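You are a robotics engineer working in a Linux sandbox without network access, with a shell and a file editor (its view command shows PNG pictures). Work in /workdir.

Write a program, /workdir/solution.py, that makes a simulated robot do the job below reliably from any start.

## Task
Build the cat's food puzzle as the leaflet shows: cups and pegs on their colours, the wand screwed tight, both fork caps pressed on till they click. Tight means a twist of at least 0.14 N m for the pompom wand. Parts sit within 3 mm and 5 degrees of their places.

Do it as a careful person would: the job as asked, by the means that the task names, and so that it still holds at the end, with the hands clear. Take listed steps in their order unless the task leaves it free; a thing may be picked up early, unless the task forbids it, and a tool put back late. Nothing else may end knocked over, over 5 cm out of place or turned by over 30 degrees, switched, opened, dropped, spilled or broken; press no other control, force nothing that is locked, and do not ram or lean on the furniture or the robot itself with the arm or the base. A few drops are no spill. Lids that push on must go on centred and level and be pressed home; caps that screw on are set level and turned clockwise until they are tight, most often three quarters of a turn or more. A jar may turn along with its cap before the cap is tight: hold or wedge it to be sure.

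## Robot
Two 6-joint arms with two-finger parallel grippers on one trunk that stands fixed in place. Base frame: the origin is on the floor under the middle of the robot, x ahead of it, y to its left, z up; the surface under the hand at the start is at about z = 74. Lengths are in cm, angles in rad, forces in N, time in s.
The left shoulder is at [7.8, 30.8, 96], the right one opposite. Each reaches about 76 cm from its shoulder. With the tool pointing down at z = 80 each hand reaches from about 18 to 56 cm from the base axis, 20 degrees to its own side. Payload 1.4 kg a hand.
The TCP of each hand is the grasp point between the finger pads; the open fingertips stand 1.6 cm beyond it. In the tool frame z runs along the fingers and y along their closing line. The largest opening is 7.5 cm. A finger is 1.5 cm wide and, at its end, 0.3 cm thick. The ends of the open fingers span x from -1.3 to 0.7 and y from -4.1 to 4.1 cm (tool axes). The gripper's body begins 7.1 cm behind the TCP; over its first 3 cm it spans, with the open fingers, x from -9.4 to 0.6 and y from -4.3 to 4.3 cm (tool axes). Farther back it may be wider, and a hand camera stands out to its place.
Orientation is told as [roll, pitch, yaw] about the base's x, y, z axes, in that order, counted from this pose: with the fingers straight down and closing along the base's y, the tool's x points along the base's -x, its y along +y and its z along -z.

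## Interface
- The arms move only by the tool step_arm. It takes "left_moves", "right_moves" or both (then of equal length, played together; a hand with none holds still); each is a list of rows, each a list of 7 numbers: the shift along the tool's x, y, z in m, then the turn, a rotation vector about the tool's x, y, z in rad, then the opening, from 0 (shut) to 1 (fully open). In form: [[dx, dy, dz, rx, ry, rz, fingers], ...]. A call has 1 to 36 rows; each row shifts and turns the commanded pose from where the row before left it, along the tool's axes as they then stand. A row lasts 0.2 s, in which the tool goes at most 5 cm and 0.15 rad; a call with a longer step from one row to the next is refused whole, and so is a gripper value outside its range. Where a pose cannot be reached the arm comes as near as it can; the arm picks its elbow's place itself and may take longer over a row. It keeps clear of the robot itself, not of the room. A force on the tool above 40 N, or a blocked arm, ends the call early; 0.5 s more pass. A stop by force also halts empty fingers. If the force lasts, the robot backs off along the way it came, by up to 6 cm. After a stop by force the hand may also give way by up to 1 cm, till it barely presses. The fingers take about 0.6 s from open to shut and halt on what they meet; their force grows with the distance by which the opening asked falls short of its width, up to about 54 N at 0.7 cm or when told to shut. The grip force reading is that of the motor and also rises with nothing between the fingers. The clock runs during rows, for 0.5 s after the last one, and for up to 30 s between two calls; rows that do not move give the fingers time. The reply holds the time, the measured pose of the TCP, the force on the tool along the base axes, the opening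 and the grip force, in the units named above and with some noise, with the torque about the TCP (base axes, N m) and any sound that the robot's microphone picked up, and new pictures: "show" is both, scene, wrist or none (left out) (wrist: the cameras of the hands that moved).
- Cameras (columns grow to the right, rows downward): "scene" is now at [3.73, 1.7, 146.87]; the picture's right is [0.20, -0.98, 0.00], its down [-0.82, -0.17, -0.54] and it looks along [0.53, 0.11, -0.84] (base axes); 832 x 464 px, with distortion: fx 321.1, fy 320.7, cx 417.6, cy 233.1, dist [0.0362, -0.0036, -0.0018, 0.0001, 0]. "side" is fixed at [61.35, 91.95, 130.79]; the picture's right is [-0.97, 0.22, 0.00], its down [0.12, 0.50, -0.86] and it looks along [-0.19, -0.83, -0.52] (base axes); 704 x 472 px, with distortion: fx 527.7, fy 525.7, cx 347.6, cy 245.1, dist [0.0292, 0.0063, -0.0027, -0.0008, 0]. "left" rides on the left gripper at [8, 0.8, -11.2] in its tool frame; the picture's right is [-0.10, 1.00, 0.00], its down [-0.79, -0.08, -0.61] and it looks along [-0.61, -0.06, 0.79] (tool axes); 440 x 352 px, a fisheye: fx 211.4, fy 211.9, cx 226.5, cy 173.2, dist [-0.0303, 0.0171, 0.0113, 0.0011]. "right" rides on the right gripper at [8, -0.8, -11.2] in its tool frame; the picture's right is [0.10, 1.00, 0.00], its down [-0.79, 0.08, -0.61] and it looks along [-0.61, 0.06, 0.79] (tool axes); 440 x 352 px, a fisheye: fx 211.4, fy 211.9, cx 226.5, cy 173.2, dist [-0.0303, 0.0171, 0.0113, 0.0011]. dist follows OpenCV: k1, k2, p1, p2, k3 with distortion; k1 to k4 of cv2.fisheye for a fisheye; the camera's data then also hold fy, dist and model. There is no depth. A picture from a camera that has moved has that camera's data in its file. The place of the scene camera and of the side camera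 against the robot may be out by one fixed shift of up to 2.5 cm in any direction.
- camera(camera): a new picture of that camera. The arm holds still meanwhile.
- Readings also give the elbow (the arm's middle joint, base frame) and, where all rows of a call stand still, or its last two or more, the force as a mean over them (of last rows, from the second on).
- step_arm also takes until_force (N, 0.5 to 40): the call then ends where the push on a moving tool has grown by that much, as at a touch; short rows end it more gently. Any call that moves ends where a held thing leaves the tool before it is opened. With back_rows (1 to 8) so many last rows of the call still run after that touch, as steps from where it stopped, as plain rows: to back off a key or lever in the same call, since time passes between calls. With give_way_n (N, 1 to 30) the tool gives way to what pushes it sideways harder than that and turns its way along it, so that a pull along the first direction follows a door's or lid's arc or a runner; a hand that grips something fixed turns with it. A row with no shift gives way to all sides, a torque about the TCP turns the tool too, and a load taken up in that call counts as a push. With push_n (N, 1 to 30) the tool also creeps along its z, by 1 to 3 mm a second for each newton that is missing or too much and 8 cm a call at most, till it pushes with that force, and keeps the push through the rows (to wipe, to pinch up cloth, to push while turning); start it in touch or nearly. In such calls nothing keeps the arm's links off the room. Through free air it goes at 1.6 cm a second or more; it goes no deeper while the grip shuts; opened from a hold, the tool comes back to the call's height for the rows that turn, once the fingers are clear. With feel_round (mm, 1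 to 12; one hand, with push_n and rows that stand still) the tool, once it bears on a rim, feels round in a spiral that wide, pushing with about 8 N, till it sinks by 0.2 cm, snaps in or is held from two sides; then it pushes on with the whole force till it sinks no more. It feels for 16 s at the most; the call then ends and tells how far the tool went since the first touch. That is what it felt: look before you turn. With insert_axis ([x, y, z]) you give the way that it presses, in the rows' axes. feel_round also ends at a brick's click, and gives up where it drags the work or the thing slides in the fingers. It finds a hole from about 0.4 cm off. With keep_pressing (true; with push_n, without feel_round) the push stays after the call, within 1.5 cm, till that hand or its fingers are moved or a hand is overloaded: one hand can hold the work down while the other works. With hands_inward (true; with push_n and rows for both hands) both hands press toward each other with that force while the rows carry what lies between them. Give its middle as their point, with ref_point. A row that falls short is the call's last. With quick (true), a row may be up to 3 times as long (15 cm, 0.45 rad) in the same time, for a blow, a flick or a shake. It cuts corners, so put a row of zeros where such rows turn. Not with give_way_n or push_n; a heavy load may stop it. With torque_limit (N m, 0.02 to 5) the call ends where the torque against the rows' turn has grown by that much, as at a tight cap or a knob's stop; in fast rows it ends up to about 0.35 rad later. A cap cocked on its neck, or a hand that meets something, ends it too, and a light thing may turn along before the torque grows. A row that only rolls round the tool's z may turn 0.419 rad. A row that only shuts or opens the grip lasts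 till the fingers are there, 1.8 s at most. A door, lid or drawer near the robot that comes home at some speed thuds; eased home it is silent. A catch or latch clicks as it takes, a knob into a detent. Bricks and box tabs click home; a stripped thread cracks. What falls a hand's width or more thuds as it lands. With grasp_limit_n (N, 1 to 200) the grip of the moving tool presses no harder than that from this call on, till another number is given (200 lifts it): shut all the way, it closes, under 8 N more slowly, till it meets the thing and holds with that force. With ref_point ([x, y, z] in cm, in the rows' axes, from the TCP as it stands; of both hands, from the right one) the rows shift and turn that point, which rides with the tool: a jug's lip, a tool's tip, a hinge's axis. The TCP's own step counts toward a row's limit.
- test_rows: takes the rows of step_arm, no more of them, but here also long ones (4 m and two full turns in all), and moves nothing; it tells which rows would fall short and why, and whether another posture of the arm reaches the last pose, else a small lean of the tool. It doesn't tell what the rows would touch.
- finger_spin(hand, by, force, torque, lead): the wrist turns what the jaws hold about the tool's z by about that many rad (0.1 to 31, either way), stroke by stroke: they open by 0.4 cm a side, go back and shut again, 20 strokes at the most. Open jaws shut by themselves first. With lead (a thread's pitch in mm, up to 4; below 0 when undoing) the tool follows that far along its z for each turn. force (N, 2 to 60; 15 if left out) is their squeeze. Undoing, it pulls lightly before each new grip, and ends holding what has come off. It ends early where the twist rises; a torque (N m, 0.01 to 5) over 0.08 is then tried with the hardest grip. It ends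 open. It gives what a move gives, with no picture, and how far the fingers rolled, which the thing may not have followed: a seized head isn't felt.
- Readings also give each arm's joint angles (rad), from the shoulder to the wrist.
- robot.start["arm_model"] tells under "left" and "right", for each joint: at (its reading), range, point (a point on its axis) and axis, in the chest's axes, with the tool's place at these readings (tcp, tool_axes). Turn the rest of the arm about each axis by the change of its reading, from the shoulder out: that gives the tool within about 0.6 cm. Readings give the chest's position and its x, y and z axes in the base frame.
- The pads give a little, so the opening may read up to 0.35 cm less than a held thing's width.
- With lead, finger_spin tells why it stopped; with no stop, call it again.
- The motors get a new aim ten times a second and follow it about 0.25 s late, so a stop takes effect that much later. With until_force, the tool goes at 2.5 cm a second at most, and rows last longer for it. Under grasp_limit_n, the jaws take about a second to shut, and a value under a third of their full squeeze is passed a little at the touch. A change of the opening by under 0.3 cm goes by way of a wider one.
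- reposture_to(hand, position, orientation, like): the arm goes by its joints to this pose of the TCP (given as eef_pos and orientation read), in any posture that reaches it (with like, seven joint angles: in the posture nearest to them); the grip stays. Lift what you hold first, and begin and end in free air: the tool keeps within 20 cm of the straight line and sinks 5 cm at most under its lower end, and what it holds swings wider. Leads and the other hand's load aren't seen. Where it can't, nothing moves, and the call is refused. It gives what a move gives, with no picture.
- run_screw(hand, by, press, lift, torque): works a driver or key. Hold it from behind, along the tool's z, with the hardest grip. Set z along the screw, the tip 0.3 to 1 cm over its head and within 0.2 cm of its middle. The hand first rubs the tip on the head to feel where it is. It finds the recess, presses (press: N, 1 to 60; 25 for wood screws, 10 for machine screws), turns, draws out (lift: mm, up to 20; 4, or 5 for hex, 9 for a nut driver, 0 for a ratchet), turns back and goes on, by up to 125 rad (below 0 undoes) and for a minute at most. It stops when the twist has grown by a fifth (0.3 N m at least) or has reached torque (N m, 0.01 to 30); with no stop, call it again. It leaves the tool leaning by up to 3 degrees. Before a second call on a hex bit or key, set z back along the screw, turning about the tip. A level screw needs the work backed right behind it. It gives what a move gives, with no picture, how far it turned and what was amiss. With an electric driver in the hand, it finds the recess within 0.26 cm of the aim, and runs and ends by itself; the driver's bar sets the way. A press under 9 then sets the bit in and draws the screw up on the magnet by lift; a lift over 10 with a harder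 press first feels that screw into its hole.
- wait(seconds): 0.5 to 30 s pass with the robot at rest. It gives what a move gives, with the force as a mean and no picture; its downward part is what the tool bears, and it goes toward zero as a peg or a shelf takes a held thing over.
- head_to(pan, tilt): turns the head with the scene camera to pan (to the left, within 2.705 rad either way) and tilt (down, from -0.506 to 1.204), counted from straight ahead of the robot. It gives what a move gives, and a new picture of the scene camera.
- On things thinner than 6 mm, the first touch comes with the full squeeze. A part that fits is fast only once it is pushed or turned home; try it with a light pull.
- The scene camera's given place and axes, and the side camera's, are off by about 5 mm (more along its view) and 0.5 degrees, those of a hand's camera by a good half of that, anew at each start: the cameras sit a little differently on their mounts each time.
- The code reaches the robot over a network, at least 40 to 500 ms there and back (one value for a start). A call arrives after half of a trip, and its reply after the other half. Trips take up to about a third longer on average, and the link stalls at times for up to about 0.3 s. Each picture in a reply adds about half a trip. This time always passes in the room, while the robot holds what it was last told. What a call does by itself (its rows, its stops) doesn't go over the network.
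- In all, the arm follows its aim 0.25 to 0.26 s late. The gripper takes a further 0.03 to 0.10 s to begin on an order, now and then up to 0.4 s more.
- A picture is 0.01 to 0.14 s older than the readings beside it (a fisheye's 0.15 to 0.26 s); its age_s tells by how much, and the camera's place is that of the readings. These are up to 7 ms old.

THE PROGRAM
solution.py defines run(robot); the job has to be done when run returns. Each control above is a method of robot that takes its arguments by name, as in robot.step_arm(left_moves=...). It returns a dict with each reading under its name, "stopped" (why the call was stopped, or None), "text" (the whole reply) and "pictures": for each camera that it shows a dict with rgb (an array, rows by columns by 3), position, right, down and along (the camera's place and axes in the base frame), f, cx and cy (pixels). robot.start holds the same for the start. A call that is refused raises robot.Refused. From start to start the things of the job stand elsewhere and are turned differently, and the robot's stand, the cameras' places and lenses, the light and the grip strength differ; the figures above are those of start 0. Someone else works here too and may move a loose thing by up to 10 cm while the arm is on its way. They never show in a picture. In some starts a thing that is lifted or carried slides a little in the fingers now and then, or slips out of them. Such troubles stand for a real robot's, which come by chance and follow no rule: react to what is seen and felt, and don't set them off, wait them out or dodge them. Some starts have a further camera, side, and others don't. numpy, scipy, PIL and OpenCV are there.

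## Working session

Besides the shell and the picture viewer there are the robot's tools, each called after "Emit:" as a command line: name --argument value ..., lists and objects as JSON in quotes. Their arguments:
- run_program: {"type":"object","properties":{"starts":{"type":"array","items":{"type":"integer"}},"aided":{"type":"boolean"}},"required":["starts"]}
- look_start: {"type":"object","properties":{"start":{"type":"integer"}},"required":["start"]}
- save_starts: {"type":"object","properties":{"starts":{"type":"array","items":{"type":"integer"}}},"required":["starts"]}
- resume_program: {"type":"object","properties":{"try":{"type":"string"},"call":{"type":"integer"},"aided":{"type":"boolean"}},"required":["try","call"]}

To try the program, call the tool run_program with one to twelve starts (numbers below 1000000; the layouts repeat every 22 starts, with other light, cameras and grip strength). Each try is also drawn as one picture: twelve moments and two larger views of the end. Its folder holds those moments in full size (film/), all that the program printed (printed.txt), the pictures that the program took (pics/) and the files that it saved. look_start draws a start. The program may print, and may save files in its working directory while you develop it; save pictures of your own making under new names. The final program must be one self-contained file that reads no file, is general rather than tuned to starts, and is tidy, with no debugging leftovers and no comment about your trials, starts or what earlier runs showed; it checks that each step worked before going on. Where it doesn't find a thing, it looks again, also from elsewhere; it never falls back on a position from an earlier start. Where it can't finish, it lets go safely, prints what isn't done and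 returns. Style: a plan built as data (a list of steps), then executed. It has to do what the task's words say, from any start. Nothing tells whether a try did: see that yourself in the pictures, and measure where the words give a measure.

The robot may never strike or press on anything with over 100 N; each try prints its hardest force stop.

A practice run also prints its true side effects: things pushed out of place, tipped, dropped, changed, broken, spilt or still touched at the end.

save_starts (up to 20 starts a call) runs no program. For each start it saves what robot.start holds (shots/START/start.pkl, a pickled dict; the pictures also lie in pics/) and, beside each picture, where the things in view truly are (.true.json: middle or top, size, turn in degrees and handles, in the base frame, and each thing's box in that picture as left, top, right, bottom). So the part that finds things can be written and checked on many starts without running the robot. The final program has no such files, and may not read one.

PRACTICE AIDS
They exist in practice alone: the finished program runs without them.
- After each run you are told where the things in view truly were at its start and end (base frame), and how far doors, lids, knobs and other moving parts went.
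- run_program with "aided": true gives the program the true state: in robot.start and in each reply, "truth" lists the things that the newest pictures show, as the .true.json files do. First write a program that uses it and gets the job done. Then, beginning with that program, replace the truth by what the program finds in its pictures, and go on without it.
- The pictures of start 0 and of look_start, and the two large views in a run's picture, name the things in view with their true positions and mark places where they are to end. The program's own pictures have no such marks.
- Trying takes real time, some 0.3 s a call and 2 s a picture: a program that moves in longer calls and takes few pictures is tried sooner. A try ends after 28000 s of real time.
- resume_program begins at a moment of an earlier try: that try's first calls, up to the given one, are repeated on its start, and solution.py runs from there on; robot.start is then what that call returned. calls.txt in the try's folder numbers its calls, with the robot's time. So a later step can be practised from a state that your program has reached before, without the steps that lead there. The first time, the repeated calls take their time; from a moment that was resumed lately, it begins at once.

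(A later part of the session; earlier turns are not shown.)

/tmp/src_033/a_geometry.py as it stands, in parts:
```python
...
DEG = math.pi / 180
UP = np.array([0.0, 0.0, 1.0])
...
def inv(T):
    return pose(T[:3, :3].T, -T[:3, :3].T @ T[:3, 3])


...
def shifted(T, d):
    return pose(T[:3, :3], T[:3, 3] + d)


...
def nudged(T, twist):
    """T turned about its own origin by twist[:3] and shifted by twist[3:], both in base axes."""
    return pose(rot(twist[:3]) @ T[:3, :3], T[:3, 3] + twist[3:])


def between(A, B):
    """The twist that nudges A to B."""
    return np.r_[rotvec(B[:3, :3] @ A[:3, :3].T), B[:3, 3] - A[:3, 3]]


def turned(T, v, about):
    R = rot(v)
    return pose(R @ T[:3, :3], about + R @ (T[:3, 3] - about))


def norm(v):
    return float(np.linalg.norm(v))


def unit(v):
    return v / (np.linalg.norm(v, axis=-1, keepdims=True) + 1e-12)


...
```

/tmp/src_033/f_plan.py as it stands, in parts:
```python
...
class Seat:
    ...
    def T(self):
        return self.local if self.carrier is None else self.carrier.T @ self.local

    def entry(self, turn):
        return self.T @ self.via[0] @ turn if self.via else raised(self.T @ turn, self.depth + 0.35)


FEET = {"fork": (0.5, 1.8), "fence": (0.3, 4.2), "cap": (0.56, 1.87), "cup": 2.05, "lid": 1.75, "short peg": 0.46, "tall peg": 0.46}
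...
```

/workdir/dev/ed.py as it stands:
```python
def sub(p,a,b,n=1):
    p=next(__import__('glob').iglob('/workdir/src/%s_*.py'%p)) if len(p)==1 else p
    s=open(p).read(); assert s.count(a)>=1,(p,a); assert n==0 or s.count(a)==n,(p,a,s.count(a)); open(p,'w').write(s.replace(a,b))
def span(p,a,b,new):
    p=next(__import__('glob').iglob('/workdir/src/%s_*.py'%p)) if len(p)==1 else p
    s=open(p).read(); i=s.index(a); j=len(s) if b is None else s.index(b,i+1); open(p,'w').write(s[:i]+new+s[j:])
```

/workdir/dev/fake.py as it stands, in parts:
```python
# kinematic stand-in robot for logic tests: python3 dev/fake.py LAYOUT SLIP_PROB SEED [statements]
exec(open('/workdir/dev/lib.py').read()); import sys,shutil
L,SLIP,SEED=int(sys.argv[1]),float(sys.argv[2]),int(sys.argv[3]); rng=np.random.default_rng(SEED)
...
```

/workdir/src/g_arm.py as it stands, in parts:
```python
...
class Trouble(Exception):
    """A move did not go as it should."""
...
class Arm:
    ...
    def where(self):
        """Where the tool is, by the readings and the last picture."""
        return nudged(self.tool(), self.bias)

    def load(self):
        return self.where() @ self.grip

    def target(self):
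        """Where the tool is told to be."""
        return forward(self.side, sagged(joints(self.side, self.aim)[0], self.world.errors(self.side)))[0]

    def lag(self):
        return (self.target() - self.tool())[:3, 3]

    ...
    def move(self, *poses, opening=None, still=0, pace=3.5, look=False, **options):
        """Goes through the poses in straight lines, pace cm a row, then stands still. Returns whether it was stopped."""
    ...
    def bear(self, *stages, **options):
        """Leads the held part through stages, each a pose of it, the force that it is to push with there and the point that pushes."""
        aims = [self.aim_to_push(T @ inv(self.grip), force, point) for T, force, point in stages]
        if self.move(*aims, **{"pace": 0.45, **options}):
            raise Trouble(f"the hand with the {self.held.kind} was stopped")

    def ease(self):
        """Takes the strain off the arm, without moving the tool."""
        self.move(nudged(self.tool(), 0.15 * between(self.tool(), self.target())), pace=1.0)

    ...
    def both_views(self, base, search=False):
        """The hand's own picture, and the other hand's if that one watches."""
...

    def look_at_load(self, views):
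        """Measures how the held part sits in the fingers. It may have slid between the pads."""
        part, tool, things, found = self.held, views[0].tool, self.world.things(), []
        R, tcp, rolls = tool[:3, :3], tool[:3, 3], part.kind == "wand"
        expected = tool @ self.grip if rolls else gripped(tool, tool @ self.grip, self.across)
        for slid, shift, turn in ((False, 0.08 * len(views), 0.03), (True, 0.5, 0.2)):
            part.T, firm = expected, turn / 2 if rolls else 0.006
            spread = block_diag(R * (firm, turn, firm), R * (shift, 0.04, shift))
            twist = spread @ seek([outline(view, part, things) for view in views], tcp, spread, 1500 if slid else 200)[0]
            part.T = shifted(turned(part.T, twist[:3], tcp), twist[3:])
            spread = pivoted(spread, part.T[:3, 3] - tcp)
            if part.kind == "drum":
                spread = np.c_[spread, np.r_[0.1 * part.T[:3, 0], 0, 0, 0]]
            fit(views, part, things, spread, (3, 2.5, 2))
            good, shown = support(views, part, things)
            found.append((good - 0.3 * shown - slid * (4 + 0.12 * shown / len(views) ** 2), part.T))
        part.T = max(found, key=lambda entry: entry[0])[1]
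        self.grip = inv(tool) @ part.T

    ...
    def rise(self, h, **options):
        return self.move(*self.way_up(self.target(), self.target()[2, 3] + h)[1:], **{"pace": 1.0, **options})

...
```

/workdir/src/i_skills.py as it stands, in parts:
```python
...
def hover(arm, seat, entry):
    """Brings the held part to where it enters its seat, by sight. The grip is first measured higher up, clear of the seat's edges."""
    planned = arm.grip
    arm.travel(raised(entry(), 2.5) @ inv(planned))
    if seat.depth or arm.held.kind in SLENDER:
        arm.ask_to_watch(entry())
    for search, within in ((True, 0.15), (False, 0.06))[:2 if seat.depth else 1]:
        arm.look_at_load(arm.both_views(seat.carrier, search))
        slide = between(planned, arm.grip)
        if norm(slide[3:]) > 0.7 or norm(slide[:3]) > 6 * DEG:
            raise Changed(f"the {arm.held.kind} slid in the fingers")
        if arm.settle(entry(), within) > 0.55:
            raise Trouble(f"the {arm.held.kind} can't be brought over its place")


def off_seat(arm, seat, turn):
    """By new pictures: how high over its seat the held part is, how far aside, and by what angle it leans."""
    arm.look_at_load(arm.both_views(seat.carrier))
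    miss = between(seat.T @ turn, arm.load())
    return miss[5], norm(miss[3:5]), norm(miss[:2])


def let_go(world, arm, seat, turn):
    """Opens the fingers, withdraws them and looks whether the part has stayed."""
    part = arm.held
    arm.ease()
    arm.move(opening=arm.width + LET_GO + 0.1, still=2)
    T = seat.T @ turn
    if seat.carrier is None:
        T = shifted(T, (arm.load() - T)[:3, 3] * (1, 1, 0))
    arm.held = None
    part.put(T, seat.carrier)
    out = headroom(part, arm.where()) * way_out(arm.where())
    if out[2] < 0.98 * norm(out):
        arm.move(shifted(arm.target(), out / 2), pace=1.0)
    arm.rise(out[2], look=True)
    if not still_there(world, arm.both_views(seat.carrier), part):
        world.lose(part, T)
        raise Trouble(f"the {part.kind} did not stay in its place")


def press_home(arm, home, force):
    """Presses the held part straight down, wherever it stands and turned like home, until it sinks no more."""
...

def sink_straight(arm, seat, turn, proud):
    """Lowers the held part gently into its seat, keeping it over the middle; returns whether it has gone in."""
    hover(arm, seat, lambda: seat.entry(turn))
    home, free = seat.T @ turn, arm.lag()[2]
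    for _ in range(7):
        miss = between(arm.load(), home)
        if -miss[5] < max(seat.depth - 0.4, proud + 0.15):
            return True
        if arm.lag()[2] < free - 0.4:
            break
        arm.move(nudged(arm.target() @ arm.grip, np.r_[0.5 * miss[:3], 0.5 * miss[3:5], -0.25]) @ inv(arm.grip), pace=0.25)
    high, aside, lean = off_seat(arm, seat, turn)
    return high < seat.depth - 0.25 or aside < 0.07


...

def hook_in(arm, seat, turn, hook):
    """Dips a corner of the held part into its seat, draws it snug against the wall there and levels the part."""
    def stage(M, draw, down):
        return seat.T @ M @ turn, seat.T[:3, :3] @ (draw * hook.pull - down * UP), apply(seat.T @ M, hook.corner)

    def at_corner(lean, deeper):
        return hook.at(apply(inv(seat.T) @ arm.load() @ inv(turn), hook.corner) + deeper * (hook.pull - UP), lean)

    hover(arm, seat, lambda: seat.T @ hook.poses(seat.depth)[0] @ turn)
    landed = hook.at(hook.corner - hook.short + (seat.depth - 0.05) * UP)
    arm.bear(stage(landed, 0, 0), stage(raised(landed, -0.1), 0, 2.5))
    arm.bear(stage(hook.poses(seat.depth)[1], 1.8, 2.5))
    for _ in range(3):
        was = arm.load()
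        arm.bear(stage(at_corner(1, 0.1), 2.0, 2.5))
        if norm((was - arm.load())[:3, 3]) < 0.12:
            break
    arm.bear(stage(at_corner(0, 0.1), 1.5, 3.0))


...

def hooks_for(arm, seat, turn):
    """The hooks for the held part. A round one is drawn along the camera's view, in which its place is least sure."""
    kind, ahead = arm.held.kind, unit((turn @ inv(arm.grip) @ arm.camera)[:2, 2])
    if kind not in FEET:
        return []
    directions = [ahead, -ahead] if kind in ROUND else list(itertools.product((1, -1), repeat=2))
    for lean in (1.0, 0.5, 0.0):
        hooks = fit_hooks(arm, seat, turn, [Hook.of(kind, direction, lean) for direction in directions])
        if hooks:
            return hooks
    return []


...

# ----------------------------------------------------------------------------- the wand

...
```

```bash
cd /workdir && cp -r src /tmp/src_036 && cat > /tmp/e1.py <<'EOF'
import sys; sys.path.insert(0,'/workdir/dev')
from ed import *
span('i','def sink_straight','def hook_in','''def has_sunk(arm, seat, proud):
    """Whether the readings tell that the held part is past the rim of its seat."""
    return (arm.load() - seat.T)[2, 3] < max(seat.depth - 0.45, proud + 0.15)


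def sink_straight(arm, seat, turn, proud):
    """Lowers the held part gently, keeping it over the middle of its seat, until it is in or stands on the rim."""
    free = arm.lag()[2]
    for _ in range(7):
        if has_sunk(arm, seat, proud) or arm.lag()[2] < free - 0.3:
            break
        miss = between(arm.load(), seat.T @ turn)
        arm.move(nudged(arm.target() @ arm.grip, np.r_[0.5 * miss[:3], 0.5 * miss[3:5], -0.27]) @ inv(arm.grip), pace=0.27)


def rub_in(arm, seat, turn):
    """Rubs the held part lightly to and fro on the rim of its seat, strip by strip, until it sinks."""
    aside, amends = unit(arm.where()[:3, 1] * (1, 1, 0)), np.zeros(3)
    for ahead, wide in ((0, 0.55), (0, -0.7), (0.15, 0.75), (-0.15, -0.8), (0.28, 0.9), (-0.28, -0.9)):
        middle = shifted(seat.T @ turn, ahead * np.cross(aside, UP))
        miss = (middle - arm.load())[:3, 3]
        amends += (0.7 * miss - 0.3 * aside * (miss @ aside)) * (1, 1, 0)
        middle = shifted(middle, amends - (miss[2] + 0.05) * UP)
        way = [shifted(turned(middle, DEG * math.sin(phase / 2) * UP), wide * math.sin(phase) * aside) for phase in np.arange(1, 13) * math.pi / 3]
        arm.bear(*[(T, -2.5 * UP, T[:3, 3]) for T in way], pace=3.0)
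        if has_sunk(arm, seat, 0.0):
            break


def feel_in(arm):
    """Lets the robot feel round for the held part's seat."""
    arm.move(still=3, push_n=8, feel_round=4, insert_axis=(-UP @ arm.target()[:3, :3]).tolist())
    arm.aim, arm.adrift = arm.told, True


''')
span('i','def hooks_for','# ----------------------------------------------------------------------------- the wand','''def sits_home(arm, seat, turn, proud):
    """Whether the held part has reached the bottom of its seat. Where the readings leave doubt, new pictures decide."""
    def within(lowest, highest):
        miss = between(seat.T @ turn, arm.load())
        return lowest < miss[5] - proud < highest and norm(miss[3:5]) < 0.7 and norm(miss[:2]) < 7 * DEG

    if arm.held.kind in FEET and within(-0.4, 0.12):
        return True
    arm.look_at_load(arm.both_views(seat.carrier), may_slide=not within(-0.5, 0.25))
    return within(-0.5, 0.25)


def press_in(arm, seat, turn, proud=0.0):
    """Puts the held part into its seat and presses it home, or to proud above that."""
    kind = arm.held.kind
    for attempt in range(5):
        hover(arm, seat, lambda: seat.entry(turn))
        sink_straight(arm, seat, turn, proud)
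        if not has_sunk(arm, seat, proud):
            if attempt == 2:
                feel_in(arm)
            elif kind != "wand":
                rub_in(arm, seat, turn)
        if kind == "wand" or has_sunk(arm, seat, proud + 0.3):
            press_home(arm, seat.T @ turn, 6.0 if kind in FEET else 2.5)
            if sits_home(arm, seat, turn, proud):
                return
        arm.ease()
        arm.rise(max(1.0, (seat.entry(turn) - arm.load())[2, 3] + 0.5), pace=0.6)
    raise Trouble(f"the {kind} does not go into its place")


''')
span('i','def off_seat','def let_go','')
sub('i','arm.look_at_load(arm.both_views(seat.carrier, search))','arm.look_at_load(arm.both_views(seat.carrier, search), may_slide=search)')
sub('g','def look_at_load(self, views):','def look_at_load(self, views, may_slide=True):')
sub('g','for slid, shift, turn in ((False, 0.08 * len(views), 0.03), (True, 0.5, 0.2)):','for slid, shift, turn in ((False, 0.08 * len(views), 0.03), (True, 0.5, 0.2))[:1 + may_slide]:')
EOF
python3 /tmp/e1.py; cat src/b_shapes.py; sed -n 1,60p src/a_geometry.py
```

```text
# ----------------------------------------------------------------------------- shapes

TABLE = 74.0
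GRAZING = 0.09  # a face seen more flatly than this mirrors what lies behind it
COLOURS = {
    "table": (150, 151, 156), "wood": (225, 197, 148), "edge": (150, 115, 70), "hole": (75, 48, 22), "dark": (88, 62, 48),
    "pit": (22, 14, 10), "fork": (195, 148, 88), "black": (36, 36, 40), "white": (232, 232, 232), "steel": (175, 185, 200),
    "pink": (190, 112, 145), "purple": (100, 60, 132), "teal": (35, 105, 105), "orange": (215, 115, 35),
    "green": (68, 124, 70), "red": (175, 35, 28), "yellow": (190, 150, 35), "blue": (28, 70, 140),
    "red ring": (215, 75, 60), "yellow ring": (230, 208, 80), "blue ring": (68, 115, 175),
    "orange ring": (230, 152, 75), "green ring": (88, 148, 80), "robot": (52, 52, 54), "paper": (232, 228, 218),
}


class Solid:
    """A convex piece: the planes of its faces, and points along its edges with the two faces that meet there."""

    def __init__(self, corners, colour=None, ball=False, spacing=0.2):
        self.corners, self.colour, self.ball = np.asarray(corners, float), colour, ball
        hull = ConvexHull(self.corners)
        self.planes, face = np.unique(np.round(hull.equations, 5) + 0.0, axis=0, return_inverse=True)
        face = face.ravel()
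        self.middle = (self.corners.min(0) + self.corners.max(0)) / 2
        self.radius = np.linalg.norm(self.corners - self.middle, axis=1).max()
        points, tangents, faces = [], [], []
        for i, (simplex, neighbours) in enumerate(zip(hull.simplices, hull.neighbors)):
            for k, j in enumerate(neighbours):
                if j > i and self.planes[face[i], :3] @ self.planes[face[j], :3] < 0.9999:
                    a, b = self.corners[np.delete(simplex, k)]
                    n = max(1, round(norm(b - a) / spacing))
                    points.append(a + (b - a) * (np.arange(n)[:, None] + 0.5) / n)
                    tangents += [unit(b - a)] * n
                    faces += [(face[i], face[j])] * n
        self.points, self.tangents, self.faces = np.concatenate(points), np.array(tangents), np.array(faces)

    def silhouette(self, eye):
        if self.ball:
            d = eye - self.middle
            u = unit(np.cross(d, [0.3, 0.5, 0.8]))
            ring = circle(1, 48) @ [u, np.cross(unit(d), u)]
            lean = min(self.radius / norm(d), 0.9)
            return self.middle + self.radius * (ring * math.sqrt(1 - lean**2) + unit(d) * lean), np.cross(unit(d), ring), ring
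        front = (self.planes[:, :3] @ eye + self.planes[:, 3])[self.faces] > GRAZING * np.linalg.norm(self.points - eye, axis=1)[:, None]
        rim = front[:, 0] != front[:, 1]
        return self.points[rim], self.tangents[rim], self.planes[self.faces[rim], :3].sum(1)

    def distance(self, points):
        return (points @ self.planes[:, :3].T + self.planes[:, 3]).max(-1)


def circle(r, n=32):
    a = np.arange(n) * 2 * math.pi / n
    return r * np.c_[np.cos(a), np.sin(a)]


def box(x, y, z, colour=None, spacing=0.2):
    """A box; each side is given by its two ends or by half its length."""
    return Solid(list(itertools.product(*[s if np.ndim(s) else (-s, s) for s in (x, y, z)])), colour, spacing=spacing)


def lathe(profile, colour=None, n=32, T=np.eye(4)):
    return Solid(apply(T, [(*p, z) for r, z in profile for p in circle(r, n)]), colour)


def slab(profile, half, colour=None):
    return Solid([(x, y, z) for y, z in profile for x in (-half, half)], colour)


def ball(r, z, colour):
    corners = [(*p, z + r * math.sin(a)) for a in np.linspace(-1.4, 1.4, 9) for p in circle(r * math.cos(a), 12)]
    return Solid(corners, colour, ball=True)


def border(corners, z, inside, outside):
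    """Points along a level, anticlockwise outline, each with its tangent, its normal and the colour on either side."""
    rows = []
    for a, b in zip(corners, np.roll(corners, -1, 0)):
        n, t = max(1, round(norm(b - a) / 0.3)), unit(b - a)
        rows += [(*(a + (b - a) * (i + 0.5) / n), z, *t, 0, t[1], -t[0], 0, *COLOURS[inside], *COLOURS[outside]) for i in range(n)]
    return rows


def disc(x, y, r):
    n = max(12, round(r * 24))
    return circle(r / math.cos(math.pi / n), n) + (x, y)


def oblong(x, y, dx, dy):
    return np.array([(x - dx, y - dy), (x + dx, y - dy), (x + dx, y + dy), (x - dx, y + dy)])


class Shape:
    """Convex solids that make up a thing, and patches on top of the first: each an outline, its colour and the one round it, if it is sharp."""

    def __init__(self, solids, patches=()):
        self.solids, self.patches, self.top = solids, patches, solids[0].corners[:, 2].max()
        self.markings = np.reshape([row for p in patches if p[2] for row in border(p[0], self.top, *p[1:])], (-1, 15))
        self.paint = np.zeros((640, 640, 3), np.uint8) if patches else None
        for corners, colour, _ in patches:
            cv2.fillConvexPoly(self.paint, np.int32(np.round(20 * corners + 320)), COLOURS[colour])
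        self.corners = np.concatenate([s.corners for s in solids])
        self.middle = (self.corners.min(0) + self.corners.max(0)) / 2
        self.radius = np.linalg.norm(self.corners - self.middle, axis=1).max()

    def edges(self, eye):
        parts = [np.c_[np.hstack(rim), np.zeros((len(rim[0]), 3))] for rim in (s.silhouette(eye) for s in self.solids)]
        m = self.markings[self.markings[:, 2] < eye[2]]
        rows = np.concatenate(parts + [np.c_[m[:, :9], tone(m[:, 9:12]) - tone(m[:, 12:])]])
        return rows[:, :3], rows[:, 3:6], rows[:, 6:9], rows[:, 9:]

    def painted(self, points, colours):
        """The colours of points on the thing, with the patches laid over."""
        x, y = np.int32(np.clip(np.round(20 * points[:, :2] + 320), 0, 639)).T
        paint = self.paint[y, x]
        return np.where((paint.any(1) & (abs(points[:, 2] - self.top) < 0.01))[:, None], paint, colours)

    def distance(self, points):
        return np.min([s.distance(points) for s in self.solids], 0)


@dataclass(eq=False)
class Thing:
    """Something in the room. A vague thing only hides and hinders: its shape is a rough one.

    A thing with a carrier (the board or the holder) stands at the pose local on it and moves with it.
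    A hand gives it a berth of so many cm more than other things."""
    kind: str
    shape: Shape
    colour: str
    T: np.ndarray = None
    vague: bool = False
    berth: float = 0.0
    carrier: object = None
    local: np.ndarray = None
    fitted: object = None

    @property
    def middle(self):
        return apply(self.T, self.shape.middle)

    def put(self, T, carrier=None):
        self.T, self.carrier, self.local = T, carrier, None if carrier is None else inv(carrier.T) @ T


BOARD_TOP, SUNK, HOLDER_TOP = 2.4, 1.2, 1.6
STUD = (1.6, 0.2)
FORK_SLOTS = [(-13.6, 5.0), (-2.6, 5.0)]
FENCE_SLOTS = [(6.6, -4.8), (10.2, -4.8), (13.8, -4.8)]
PEG_HOLES = {"green": [(7.0, 3.6), (11.4, 3.6)], "orange": [(4.8, 8.0), (9.2, 8.0), (13.6, 8.0)]}
CUP_WELLS = {"red": (-12.2, -6.6), "yellow": (-6.2, -6.6), "blue": (-0.2, -6.6)}
HOLDER_PLACES = {
    "fence": [at(u, -5, 0.4) for u in (-9.5, -5.5, -1.5)],
    "fork": [at(u, -5, 0.4) for u in (3.5, 8.5)],
    "tall peg": [at(u, v, 0.4) for u, v in ((-9.5, 3.5), (-0.3, 3.5), (-7.2, 8), (-4.9, 3.5), (-2.6, 8))],
    "wand": [at(7, 4.4, 0.4)],
}


def board_shape():
    patches = [patch for colour, p in CUP_WELLS.items() for patch in ((disc(*p, 2.8), colour + " ring", "wood"), (disc(*p, 2.15), "edge", None))]
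    patches += [(oblong(*p, 0.51, 1.81), "hole", "wood") for p in FORK_SLOTS] + [(oblong(*p, 0.32, 4.22), "hole", "wood") for p in FENCE_SLOTS]
    for colour, holes in PEG_HOLES.items():
        for p in holes:
            patches += [(disc(*p, 1.2), colour + " ring", "wood"), (disc(*p, 0.46), "hole", "wood")]
    return Shape([box(16, 10.5, (0, BOARD_TOP), spacing=0.5)], patches)


def peg_shape(height):
    return Shape([lathe([(0.37, 0), (0.46, 0.15), (0.46, 1.25)], n=24), lathe([(0.78, 1.25), (0.78, height - 0.26), (0.54, height)])])


def finger_shape(s):
    cuts = [(1.4, -0.42, 0.25), (0.8, -1.0, 0.41), (-0.5, -2.06, 0.56), (-2.5, -3.1, 1.23), (-4.4, -5.8, 2.08)]
    rings = [[(x, s * y, z) for x in (back, 0.6) for y in (0, thick)] for z, back, thick in cuts]
    return Shape([Solid(a + b) for a, b in zip(rings, rings[1:])])


LEVEL_AXIS = pose(ry(math.pi / 2) @ rz(math.pi / 6))
SHAPES = {
    "board": board_shape(),
    "holder": Shape([box(12, 10.5, (0, HOLDER_TOP), spacing=0.4)],
                    [(disc(*T[:2, 3], 0.5), "pit", "dark") for T in HOLDER_PLACES["tall peg"][3:]]),
    "leaflet": Shape([Solid([(x, y, z) for y in (-21, 21) for x, z in ((0, 0), (15, 26), (19, 0))], spacing=0.7)]),
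    "wand": Shape([lathe([(1.32, 0), (1.32, 2.35), (1.17, 2.5)], "black"), lathe([(0.41, 2.5), (0.41, 10.3)], n=24), ball(1.36, 11.5, "pink")]),
    "fork": Shape([box(0.5, 1.8, (0, 5.55))]
                  + [slab([(s * 1.8, 5), (s * 1.8, 7.4), (s * 0.67, 7.4), (s * 0.48, 7), (s * 0.48, 5)], 0.5) for s in (-1, 1)]),
    "drum": Shape([lathe([(2.45, -4.2), (2.45, 4.2)], n=6, T=LEVEL_AXIS), lathe([(0.4, -6.25), (0.4, 6.25)], "steel", 16, LEVEL_AXIS)]),
    "cap": Shape([box(0.78, 2.08, (0, 1.5))]),
    "short peg": peg_shape(4.5),
    "tall peg": peg_shape(6.7),
    "fence": Shape([box(0.3, 4.2, (0, 3.7))]
                   + [slab([(max(y - 1.4, -4.2), 3.7), (min(y + 1.4, 4.2), 3.7), (y, 4.4)], 0.3) for y in (-4.2, -1.4, 1.4, 4.2)]),
    "cup": Shape([lathe([(1.82, 0), (2.02, 0.2), (2.05, 2.92), (1.98, 3.0)], n=48)]),
    "lid": Shape([lathe([(1.56, 0), (1.76, 0.3), (1.76, 0.7)]), lathe([(2.24, 0.7), (2.24, 1.04)], n=48),
                  lathe([(0.7, 1.04), (0.7, 2.2)], n=24), lathe([(0.7, 2.16), (0.9, 2.67), (0.7, 2.91)], n=24)]),
}
FINGERS = {s: finger_shape(s) for s in (-1, 1)}
KNUCKLES = {s: Shape([box((-9.4, 0.7), (0, 3 * s), (-7.1, -4.3), spacing=9)]) for s in (-1, 1)}
PALM = Shape([box((-9.4, 0.7), 4.5, (-9.5, -7), spacing=9), box((-7.3, -1.5), 2.9, (-20, -9), spacing=9)])
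WRIST = Shape([box((0, 10.5), 2.2, (-14.2, -10.4), spacing=9), box((-14, 0), 4, (-24, -15.5), spacing=9)])
LIMB = Shape([lathe([(4.5, -3), (4.5, 28)], n=8)])
TRUNK = Thing("trunk", Shape([box((-20, 16.5), 44, (TABLE, 85.6), spacing=9)]
                             + [lathe([(7.6, 85), (7.6, 102)], n=12, T=at(6, 30 * s, 0)) for s in (-1, 1)]), "robot", np.eye(4), True, 1.2)


def gripper(tool, width, vague=True, berth=0.0):
    """The fingers and the palm, as things that show in the hand's own camera."""
    jaws = [Thing("finger", shapes[s], "robot", tool @ at(0, s * width / 2, 0), vague or shapes is KNUCKLES, berth)
            for shapes in (FINGERS, KNUCKLES) for s in (-1, 1)]
    return jaws + [Thing("palm", PALM, "robot", tool, True, berth)]


def whole_hand(tool, width, berth):
    return gripper(tool, width, berth=berth) + [Thing("wrist", WRIST, "robot", tool, True, 1.7 * berth)]


def whole_arm(side, tool, width, berth=1.5):
    """An arm as things that the other one has to look past and keep clear of."""
    _, elbow, wrist = forward(side, joints(side, tool)[0])
    limbs = [Thing("limb", LIMB, "robot", pose(rot(aligning(UP, end - elbow)), elbow), True, 4.0) for end in (arm_base(side), wrist)]
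    return whole_hand(tool, width, berth) + limbs


"""Builds the cat's food puzzle with two arms, a head camera and two hand cameras.

Lengths are in cm and angles in rad. A pose is a 4 x 4 matrix in the base frame.
"""
import contextlib
import copy
import functools
import itertools
import math
from dataclasses import dataclass

import cv2
import numpy as np
from scipy.linalg import block_diag
from scipy.ndimage import gaussian_filter1d
from scipy.spatial import ConvexHull
from scipy.spatial.transform import Rotation

# ----------------------------------------------------------------------------- geometry

DEG = math.pi / 180
UP = np.array([0.0, 0.0, 1.0])
DOWN = np.diag([-1.0, 1.0, -1.0])


def rot(v):
    return cv2.Rodrigues(np.asarray(v, float))[0]


def rotvec(R):
    return Rotation.from_matrix(R).as_rotvec()


def rx(a):
    return rot([a, 0, 0])


def ry(a):
    return rot([0, a, 0])


def rz(a):
    return rot([0, 0, a])


def pose(R=None, p=(0, 0, 0)):
    T = np.eye(4)
    if R is not None:
        T[:3, :3] = R
    T[:3, 3] = p
    return T


def at(x, y, z, yaw=0.0):
    return pose(rz(yaw), (x, y, z))


def inv(T):
    return pose(T[:3, :3].T, -T[:3, :3].T @ T[:3, 3])
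```

```bash
cd /workdir && ./sk 031_start51 | grep -n -i -E "cap|recover" | cut -c1-200 | head -60; ls runs/031_start51/lk | grep ff; cat dev/lib.py; cat dev/ov.py; cat src/e_find.py
```

```text
1: 17 = best_drag left [0.0 0.0 31.0]d [-57.9 -2.5 0.0]mm; 53 = drag_board miss [0.0 0.0 -4.7]d [-2.7 -17.1 0.0]mm; 53 = best_drag stay; 53 wand r g4 t37 w2.7>board 1.6 0.2 ; 146 fork r g8 t50 w1.0>bo
0256.ff
0291.ff
0300.ff
0308.ff
0422.ff
import os,sys; os.environ["OMP_NUM_THREADS"]=os.environ["OPENBLAS_NUM_THREADS"]="1"; sys.path.insert(0,"/workdir")
import glob,json
exec(''.join(open(f).read() for f in sorted(glob.glob('/workdir/src/[a-j]_*.py'))))
exec(open('/workdir/dev/hook.py').read())
def say(*a): print(*a)
class Fake:
    start=None; Refused=KeyError
def state(f):
    c=restore(Fake(),open(f,'rb').read()); ST['cell']=c
    for a in c.arms.values(): a.picture=None; a.watched=getattr(a,'watched',False); a.parking=pose(tool_axes(45*DEG*SIDE[a.side]),(22,50*SIDE[a.side],99)); a.partner=c.arms['left' if a.side=='right' else 'right']
    return c
def views(f):
    out=[]
    for d in pickle.load(open(f[:-4]+'.views','rb')):
        v=View.__new__(View); v.__dict__=d; v.image=v.rgb.astype(np.float32); v.tones=tone(cv2.GaussianBlur(v.image,(0,0),0.9)).astype(np.float32)
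        v.hands=[Thing('robot',ROBOT[i],'robot',T,True) for T,i in v.hands]; out.append(v)
    return out
def picture(f):
    j=json.load(open(f[:-4]+'.json')); j['rgb']=cv2.imread(f)[...,::-1].copy(); return View(j)
def tile(ims,cols,f='/workdir/v/a.png'):
    h=max(i.shape[0] for i in ims); w=max(i.shape[1] for i in ims)
    ims=[cv2.copyMakeBorder(i,0,h-i.shape[0],0,w-i.shape[1],0) for i in ims]
    while len(ims)%cols: ims.append(ims[0]*0)
    cv2.imwrite(f,np.vstack([np.hstack(ims[i:i+cols]) for i in range(0,len(ims),cols)])[...,::-1])
import sys,glob,cv2,numpy as np
# ov.py cols scale run:start:from[-to][:pattern] ...
ims=[]
for x in sys.argv[3:]:
    r,s,n,*p=x.split(':'); a,b=(n.split('-')+[n])[:2]
    for f in sorted(glob.glob(f'/workdir/runs/0{r}_start{s}/o/*{p[0] if p else ""}*.jpg')):
        if int(a)<=int(f.split('/')[-1][:4])<=int(b) and ('head' not in f or p):
            im=cv2.imread(f); k=float(sys.argv[2])*(540/im.shape[0] if 'head' not in f else 1); ims.append(cv2.resize(im,None,fx=k,fy=k,interpolation=cv2.INTER_AREA))
cols=int(sys.argv[1]); print(len(ims))
h=max(i.shape[0] for i in ims); w=max(i.shape[1] for i in ims)
ims=[cv2.copyMakeBorder(i,0,h-i.shape[0],0,w-i.shape[1],0) for i in ims]
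while len(ims)%cols: ims.append(ims[0]*0)
cv2.imwrite('/workdir/v/a.png',np.vstack([np.hstack(ims[i:i+cols]) for i in range(0,len(ims),cols)]))
# ----------------------------------------------------------------------------- finding things

ROUND = ("wand", "short peg", "tall peg", "cup", "lid")
CELL = 0.3
AREA = np.stack(np.meshgrid(np.arange(17, 86, CELL), np.arange(-64, 76, CELL), indexing="ij"), -1)
LEVELS = TABLE + np.array([0, HOLDER_TOP, BOARD_TOP])


def upright(T):
    return T[2, 2] > 0.95


def standing(kind, x, y, yaw=0.0):
    return at(x, y, TABLE - SHAPES[kind].corners[:, 2].min(), yaw)


def blobs(view, colour, radius, height, things):
    """Points at a height over the table where a patch of this colour and about this radius shows that the things don't explain.

    Each comes with its strength, the strongest first."""
    points = np.dstack([AREA, np.full(AREA.shape[:2], TABLE + height)])
    pixels = view.project(points)
    tones = view.sample(pixels, view.tones, cv2.INTER_LINEAR)
    shown = (view.shows(pixels) & ((points - view.eye) @ view.T[:3, 2] > 0))[::2, ::2]
    things, hit, due = things + view.hands, np.full(shown.shape, -1), np.zeros(shown.shape + (3,))
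    _, hit[shown], due[shown] = cast(view.eye, unit(points[::2, ::2][shown] - view.eye), things, 0.6)
    bare = shown & (hit < 0) & (abs(AREA[::2, ::2] - (50, 8)) < (26, 52)).all(-1)
    if not bare.any():
        return []
    light, wanted = np.median((tones[::2, ::2] - tone(due))[bare], 0), tone(np.array(COLOURS[colour])) - tone(due)
    blind = ~shown | (np.linalg.norm(wanted, axis=-1) < 0.15) | np.array([t.vague or t.kind == "leaflet" for t in things] + [False])[hit]
    blind = cv2.dilate(np.uint8(blind), np.ones((3, 3)))
    due, wanted, blind = (cv2.resize(a, tones.shape[1::-1], interpolation=cv2.INTER_NEAREST) for a in (tone(due), wanted, blind))
    seen = tones - light - due
    along = np.sum(seen * unit(wanted), -1)
    like = np.clip(along / (np.linalg.norm(wanted, axis=-1) + 1e-6), 0, 1) * np.clip(along / (np.linalg.norm(seen, axis=-1) + 0.02), 0, 1) ** 6
    like = np.float32(like * (blind == 0))
    stands_out = cv2.GaussianBlur(like, (0, 0), 0.6 * radius / CELL) - cv2.GaussianBlur(like, (0, 0), 1.3 * radius / CELL)
    peaks = (stands_out == cv2.dilate(stands_out, np.ones((9, 9)))) & (stands_out > 0.02)
    return sorted(zip(stands_out[peaks], points[peaks]), key=lambda entry: -entry[0])


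def mark_of(part):
    """What a part is spotted by: a colour, the radius of its patch, and the patch's middle on the part."""
    if part.kind == "wand":
        return "pink", 1.4, part.shape.solids[-1].middle
    return part.colour, min(2.6, 0.7 * part.shape.radius), part.shape.middle


def sightings(view, part, things, near=None, within=np.inf):
    """Points on the table, the board or the holder where a part may be, with their strengths. Those near a given point come first."""
    things, found = [t for t in things if t is not part], []
    for strength, point in blobs(view, *mark_of(part)[:2], 1.2, things)[:25]:
        ray = unit(point - view.eye)
        ground = view.eye + ray * cast(view.eye, ray[None], [t for t in things if t.kind in World.SLOTS])[0][0]
        point = view.on_level(view.project(point), ground[2] + 1.2)
        off = 0.0 if near is None else norm((point - near)[:2])
        if off < within and np.hypot(point[0] - 6, abs(point[1]) - 30) < 84:
            found.append((strength / (1 + off / 25), point))
    return sorted(found, key=lambda entry: -entry[0])


def pivoted(spread, lever):
    """Twists of a pose that turn it about the point which lies by lever behind its origin."""
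    return np.r_[spread[:3], spread[3:] + np.cross(spread[:3].T, lever).T]


def best_pose(views, thing, things, guesses, spread, tries=60, keep=3, pivot=np.zeros(3)):
    """Tries out guesses of a thing's pose, each within its spread, and fits the likeliest. Returns the best score and pose."""
    probe, rough, fitted = Thing(thing.kind, thing.shape, thing.colour), [], [(0.0, None)]
    things = [t for t in things if t is not thing]
    for guess in guesses:
        probe.T, about = guess, apply(guess, pivot)
        weights, score = seek([outline(view, probe, things) for view in views], about, spread, tries, 3)
        twist = spread @ weights
        rough.append((score, shifted(turned(guess, twist[:3], about), twist[3:])))
    for _, probe.T in sorted(rough, key=lambda entry: -entry[0])[:keep]:
        fit(views, probe, things, pivoted(spread, -probe.T[:3, :3] @ pivot), (3, 2))
        fitted.append((shown_well(views, probe, things), probe.T))
    return max(fitted, key=lambda entry: entry[0])


def find_standing(view, part, things, near=None, within=14.0):
    """Looks for a part that stands on the table. Returns the best score and pose."""
    found, height = [(0.0, None)], apply(standing(part.kind, 0, 0), mark_of(part)[2])[2]
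    seen = sightings(view, part, things, near, np.inf if near is None else within)
    for point in [point for strength, point in seen if strength > 0.04 and point[2] < TABLE + 1.5][:12 if part.kind in ROUND else 6]:
        place = view.on_level(view.project(point), height)[:2]
        guesses = [standing(part.kind, *place, k * math.pi / 8) for k in range(1 if part.kind in ROUND else 8)]
        found.append(best_pose([view], part, things, guesses, level_freedom(0.22 * part.shape.radius, 0.15), keep=4))
        if found[-1][0] > 0.65:
            break
    return max(found, key=lambda entry: entry[0])


def tumbles(kind):
    """Ways in which a part may have come to lie."""
    if kind in ROUND:
        leans = [ry(a * DEG) for a in range(0, 181, 30)]
    else:
        ups = [up for up in itertools.product((-1, 0, 1), repeat=3) if up[:2] > (0, 0)]
        leans = [np.eye(3), DOWN] + [rot(aligning(np.array(up), UP)) for up in ups]
    return [rz(yaw * DEG) @ R for R in leans for yaw in range(0, 360 if abs(R[2, 2]) < 0.99 else 1 if kind in ROUND else 180, 30)]


def come_to_rest(part, T):
    """A measured pose, made level and set on the ground if it nearly is so."""
    if part.kind == "drum":
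        T = max((T @ pose(rx(k * 60 * DEG)) for k in range(6)), key=lambda spun: spun[2, 2])
    axis = T[:3, abs(T[2, :3]).argmax()] * np.sign(T[2, abs(T[2, :3]).argmax()])
    if angle(axis, UP) < 7 * DEG:
        T = turned(T, aligning(axis, UP), apply(T, part.shape.middle))
    above = apply(T, part.shape.corners)[:, 2].min() - LEVELS
    return raised(T, -above[abs(above).argmin()]) if abs(above).min() < 0.4 or above[0] < 0 else T


def find_fallen(views, points, part, things):
    """Looks for a part in any pose, in two pictures that show it at these points. Returns the best score and pose."""
    across = [np.eye(3) - np.outer(ray, ray) for ray in (unit(point - view.eye) for view, point in zip(views, points))]
    middle = np.linalg.solve(sum(across) + 0.02 * np.eye(3), sum(A @ view.eye for A, view in zip(across, views)) + 0.02 * points[0])
    mark, size = mark_of(part)[2], 0.15 + 0.1 * part.shape.radius
    things = [t for t in things if t is not part and norm(t.middle - middle) < t.shape.radius + 14]
    guesses = [pose(R, middle - R @ mark) for R in tumbles(part.kind)]
    guesses = [raised(T, max(0, TABLE - apply(T, part.shape.corners)[:, 2].min())) for T in guesses]
    spread = np.diag([0.14] * 3 + [size] * 3)
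    score, T = best_pose(views, part, things, guesses, spread, 150, 12, mark)
    if T is not None:
        flips = [T @ turned(np.eye(4), math.pi * axis, part.shape.middle) for axis in np.r_[np.zeros((1, 3)), np.eye(3)[:2]]]
        score, T = max((score, T), best_pose(views, part, things, flips, spread / 2, 600, 3, mark), key=lambda entry: entry[0])
    return score, None if T is None else come_to_rest(part, T)


def find_base(view, base, parts):
    """Looks for the board or the holder, with the larger parts that stand on it. Returns the best score and pose."""
    solids = base.shape.solids + [Solid(apply(p.local, p.shape.solids[0].corners), p.colour) for p in parts
                                  if p.carrier is base and p.kind in ("fence", "fork", "drum", "cup")]
    probe, found, view = Thing(base.kind, Shape(solids, base.shape.patches), base.colour), [(0.0, None)], copy.copy(view)
    places, view.hands = [point[:2] for _, point in blobs(view, base.colour, 9, 2, []) if abs(point[1]) < 60], []
    for place in places[:6]:
        guesses = [at(*place, TABLE, yaw) for yaw in np.arange(0, 2 * math.pi, 12 * DEG)]
        spread = np.c_[level_freedom(2, 0.07)[:, :3], np.r_[0, 0, 0, 1.5 * unit(guesses[0][:3, 3] - view.eye)]]
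        score, T = best_pose([view], probe, [], guesses, spread, 150)
        if T is not None:
            guesses = [at(T[0, 3], T[1, 3], TABLE, heading(T) + k * math.pi / 2) for k in range(4)]
            found += [(score, T), best_pose([view], probe, [], guesses, spread * [1, 2, 2, 1], 2000)]
        if max(score for score, _ in found) > 0.65:
            break
    score, T = max(found, key=lambda entry: entry[0])
    return score, None if T is None else at(T[0, 3], T[1, 3], TABLE, heading(T))


def find_leaflet(view, leaflet, things):
    guesses = [at(x, y, TABLE) for x in range(58, 86, 6) for y in range(-24, 41, 8)]
    return best_pose([view], leaflet, things, guesses, level_freedom(3, 0.1), 150)
```

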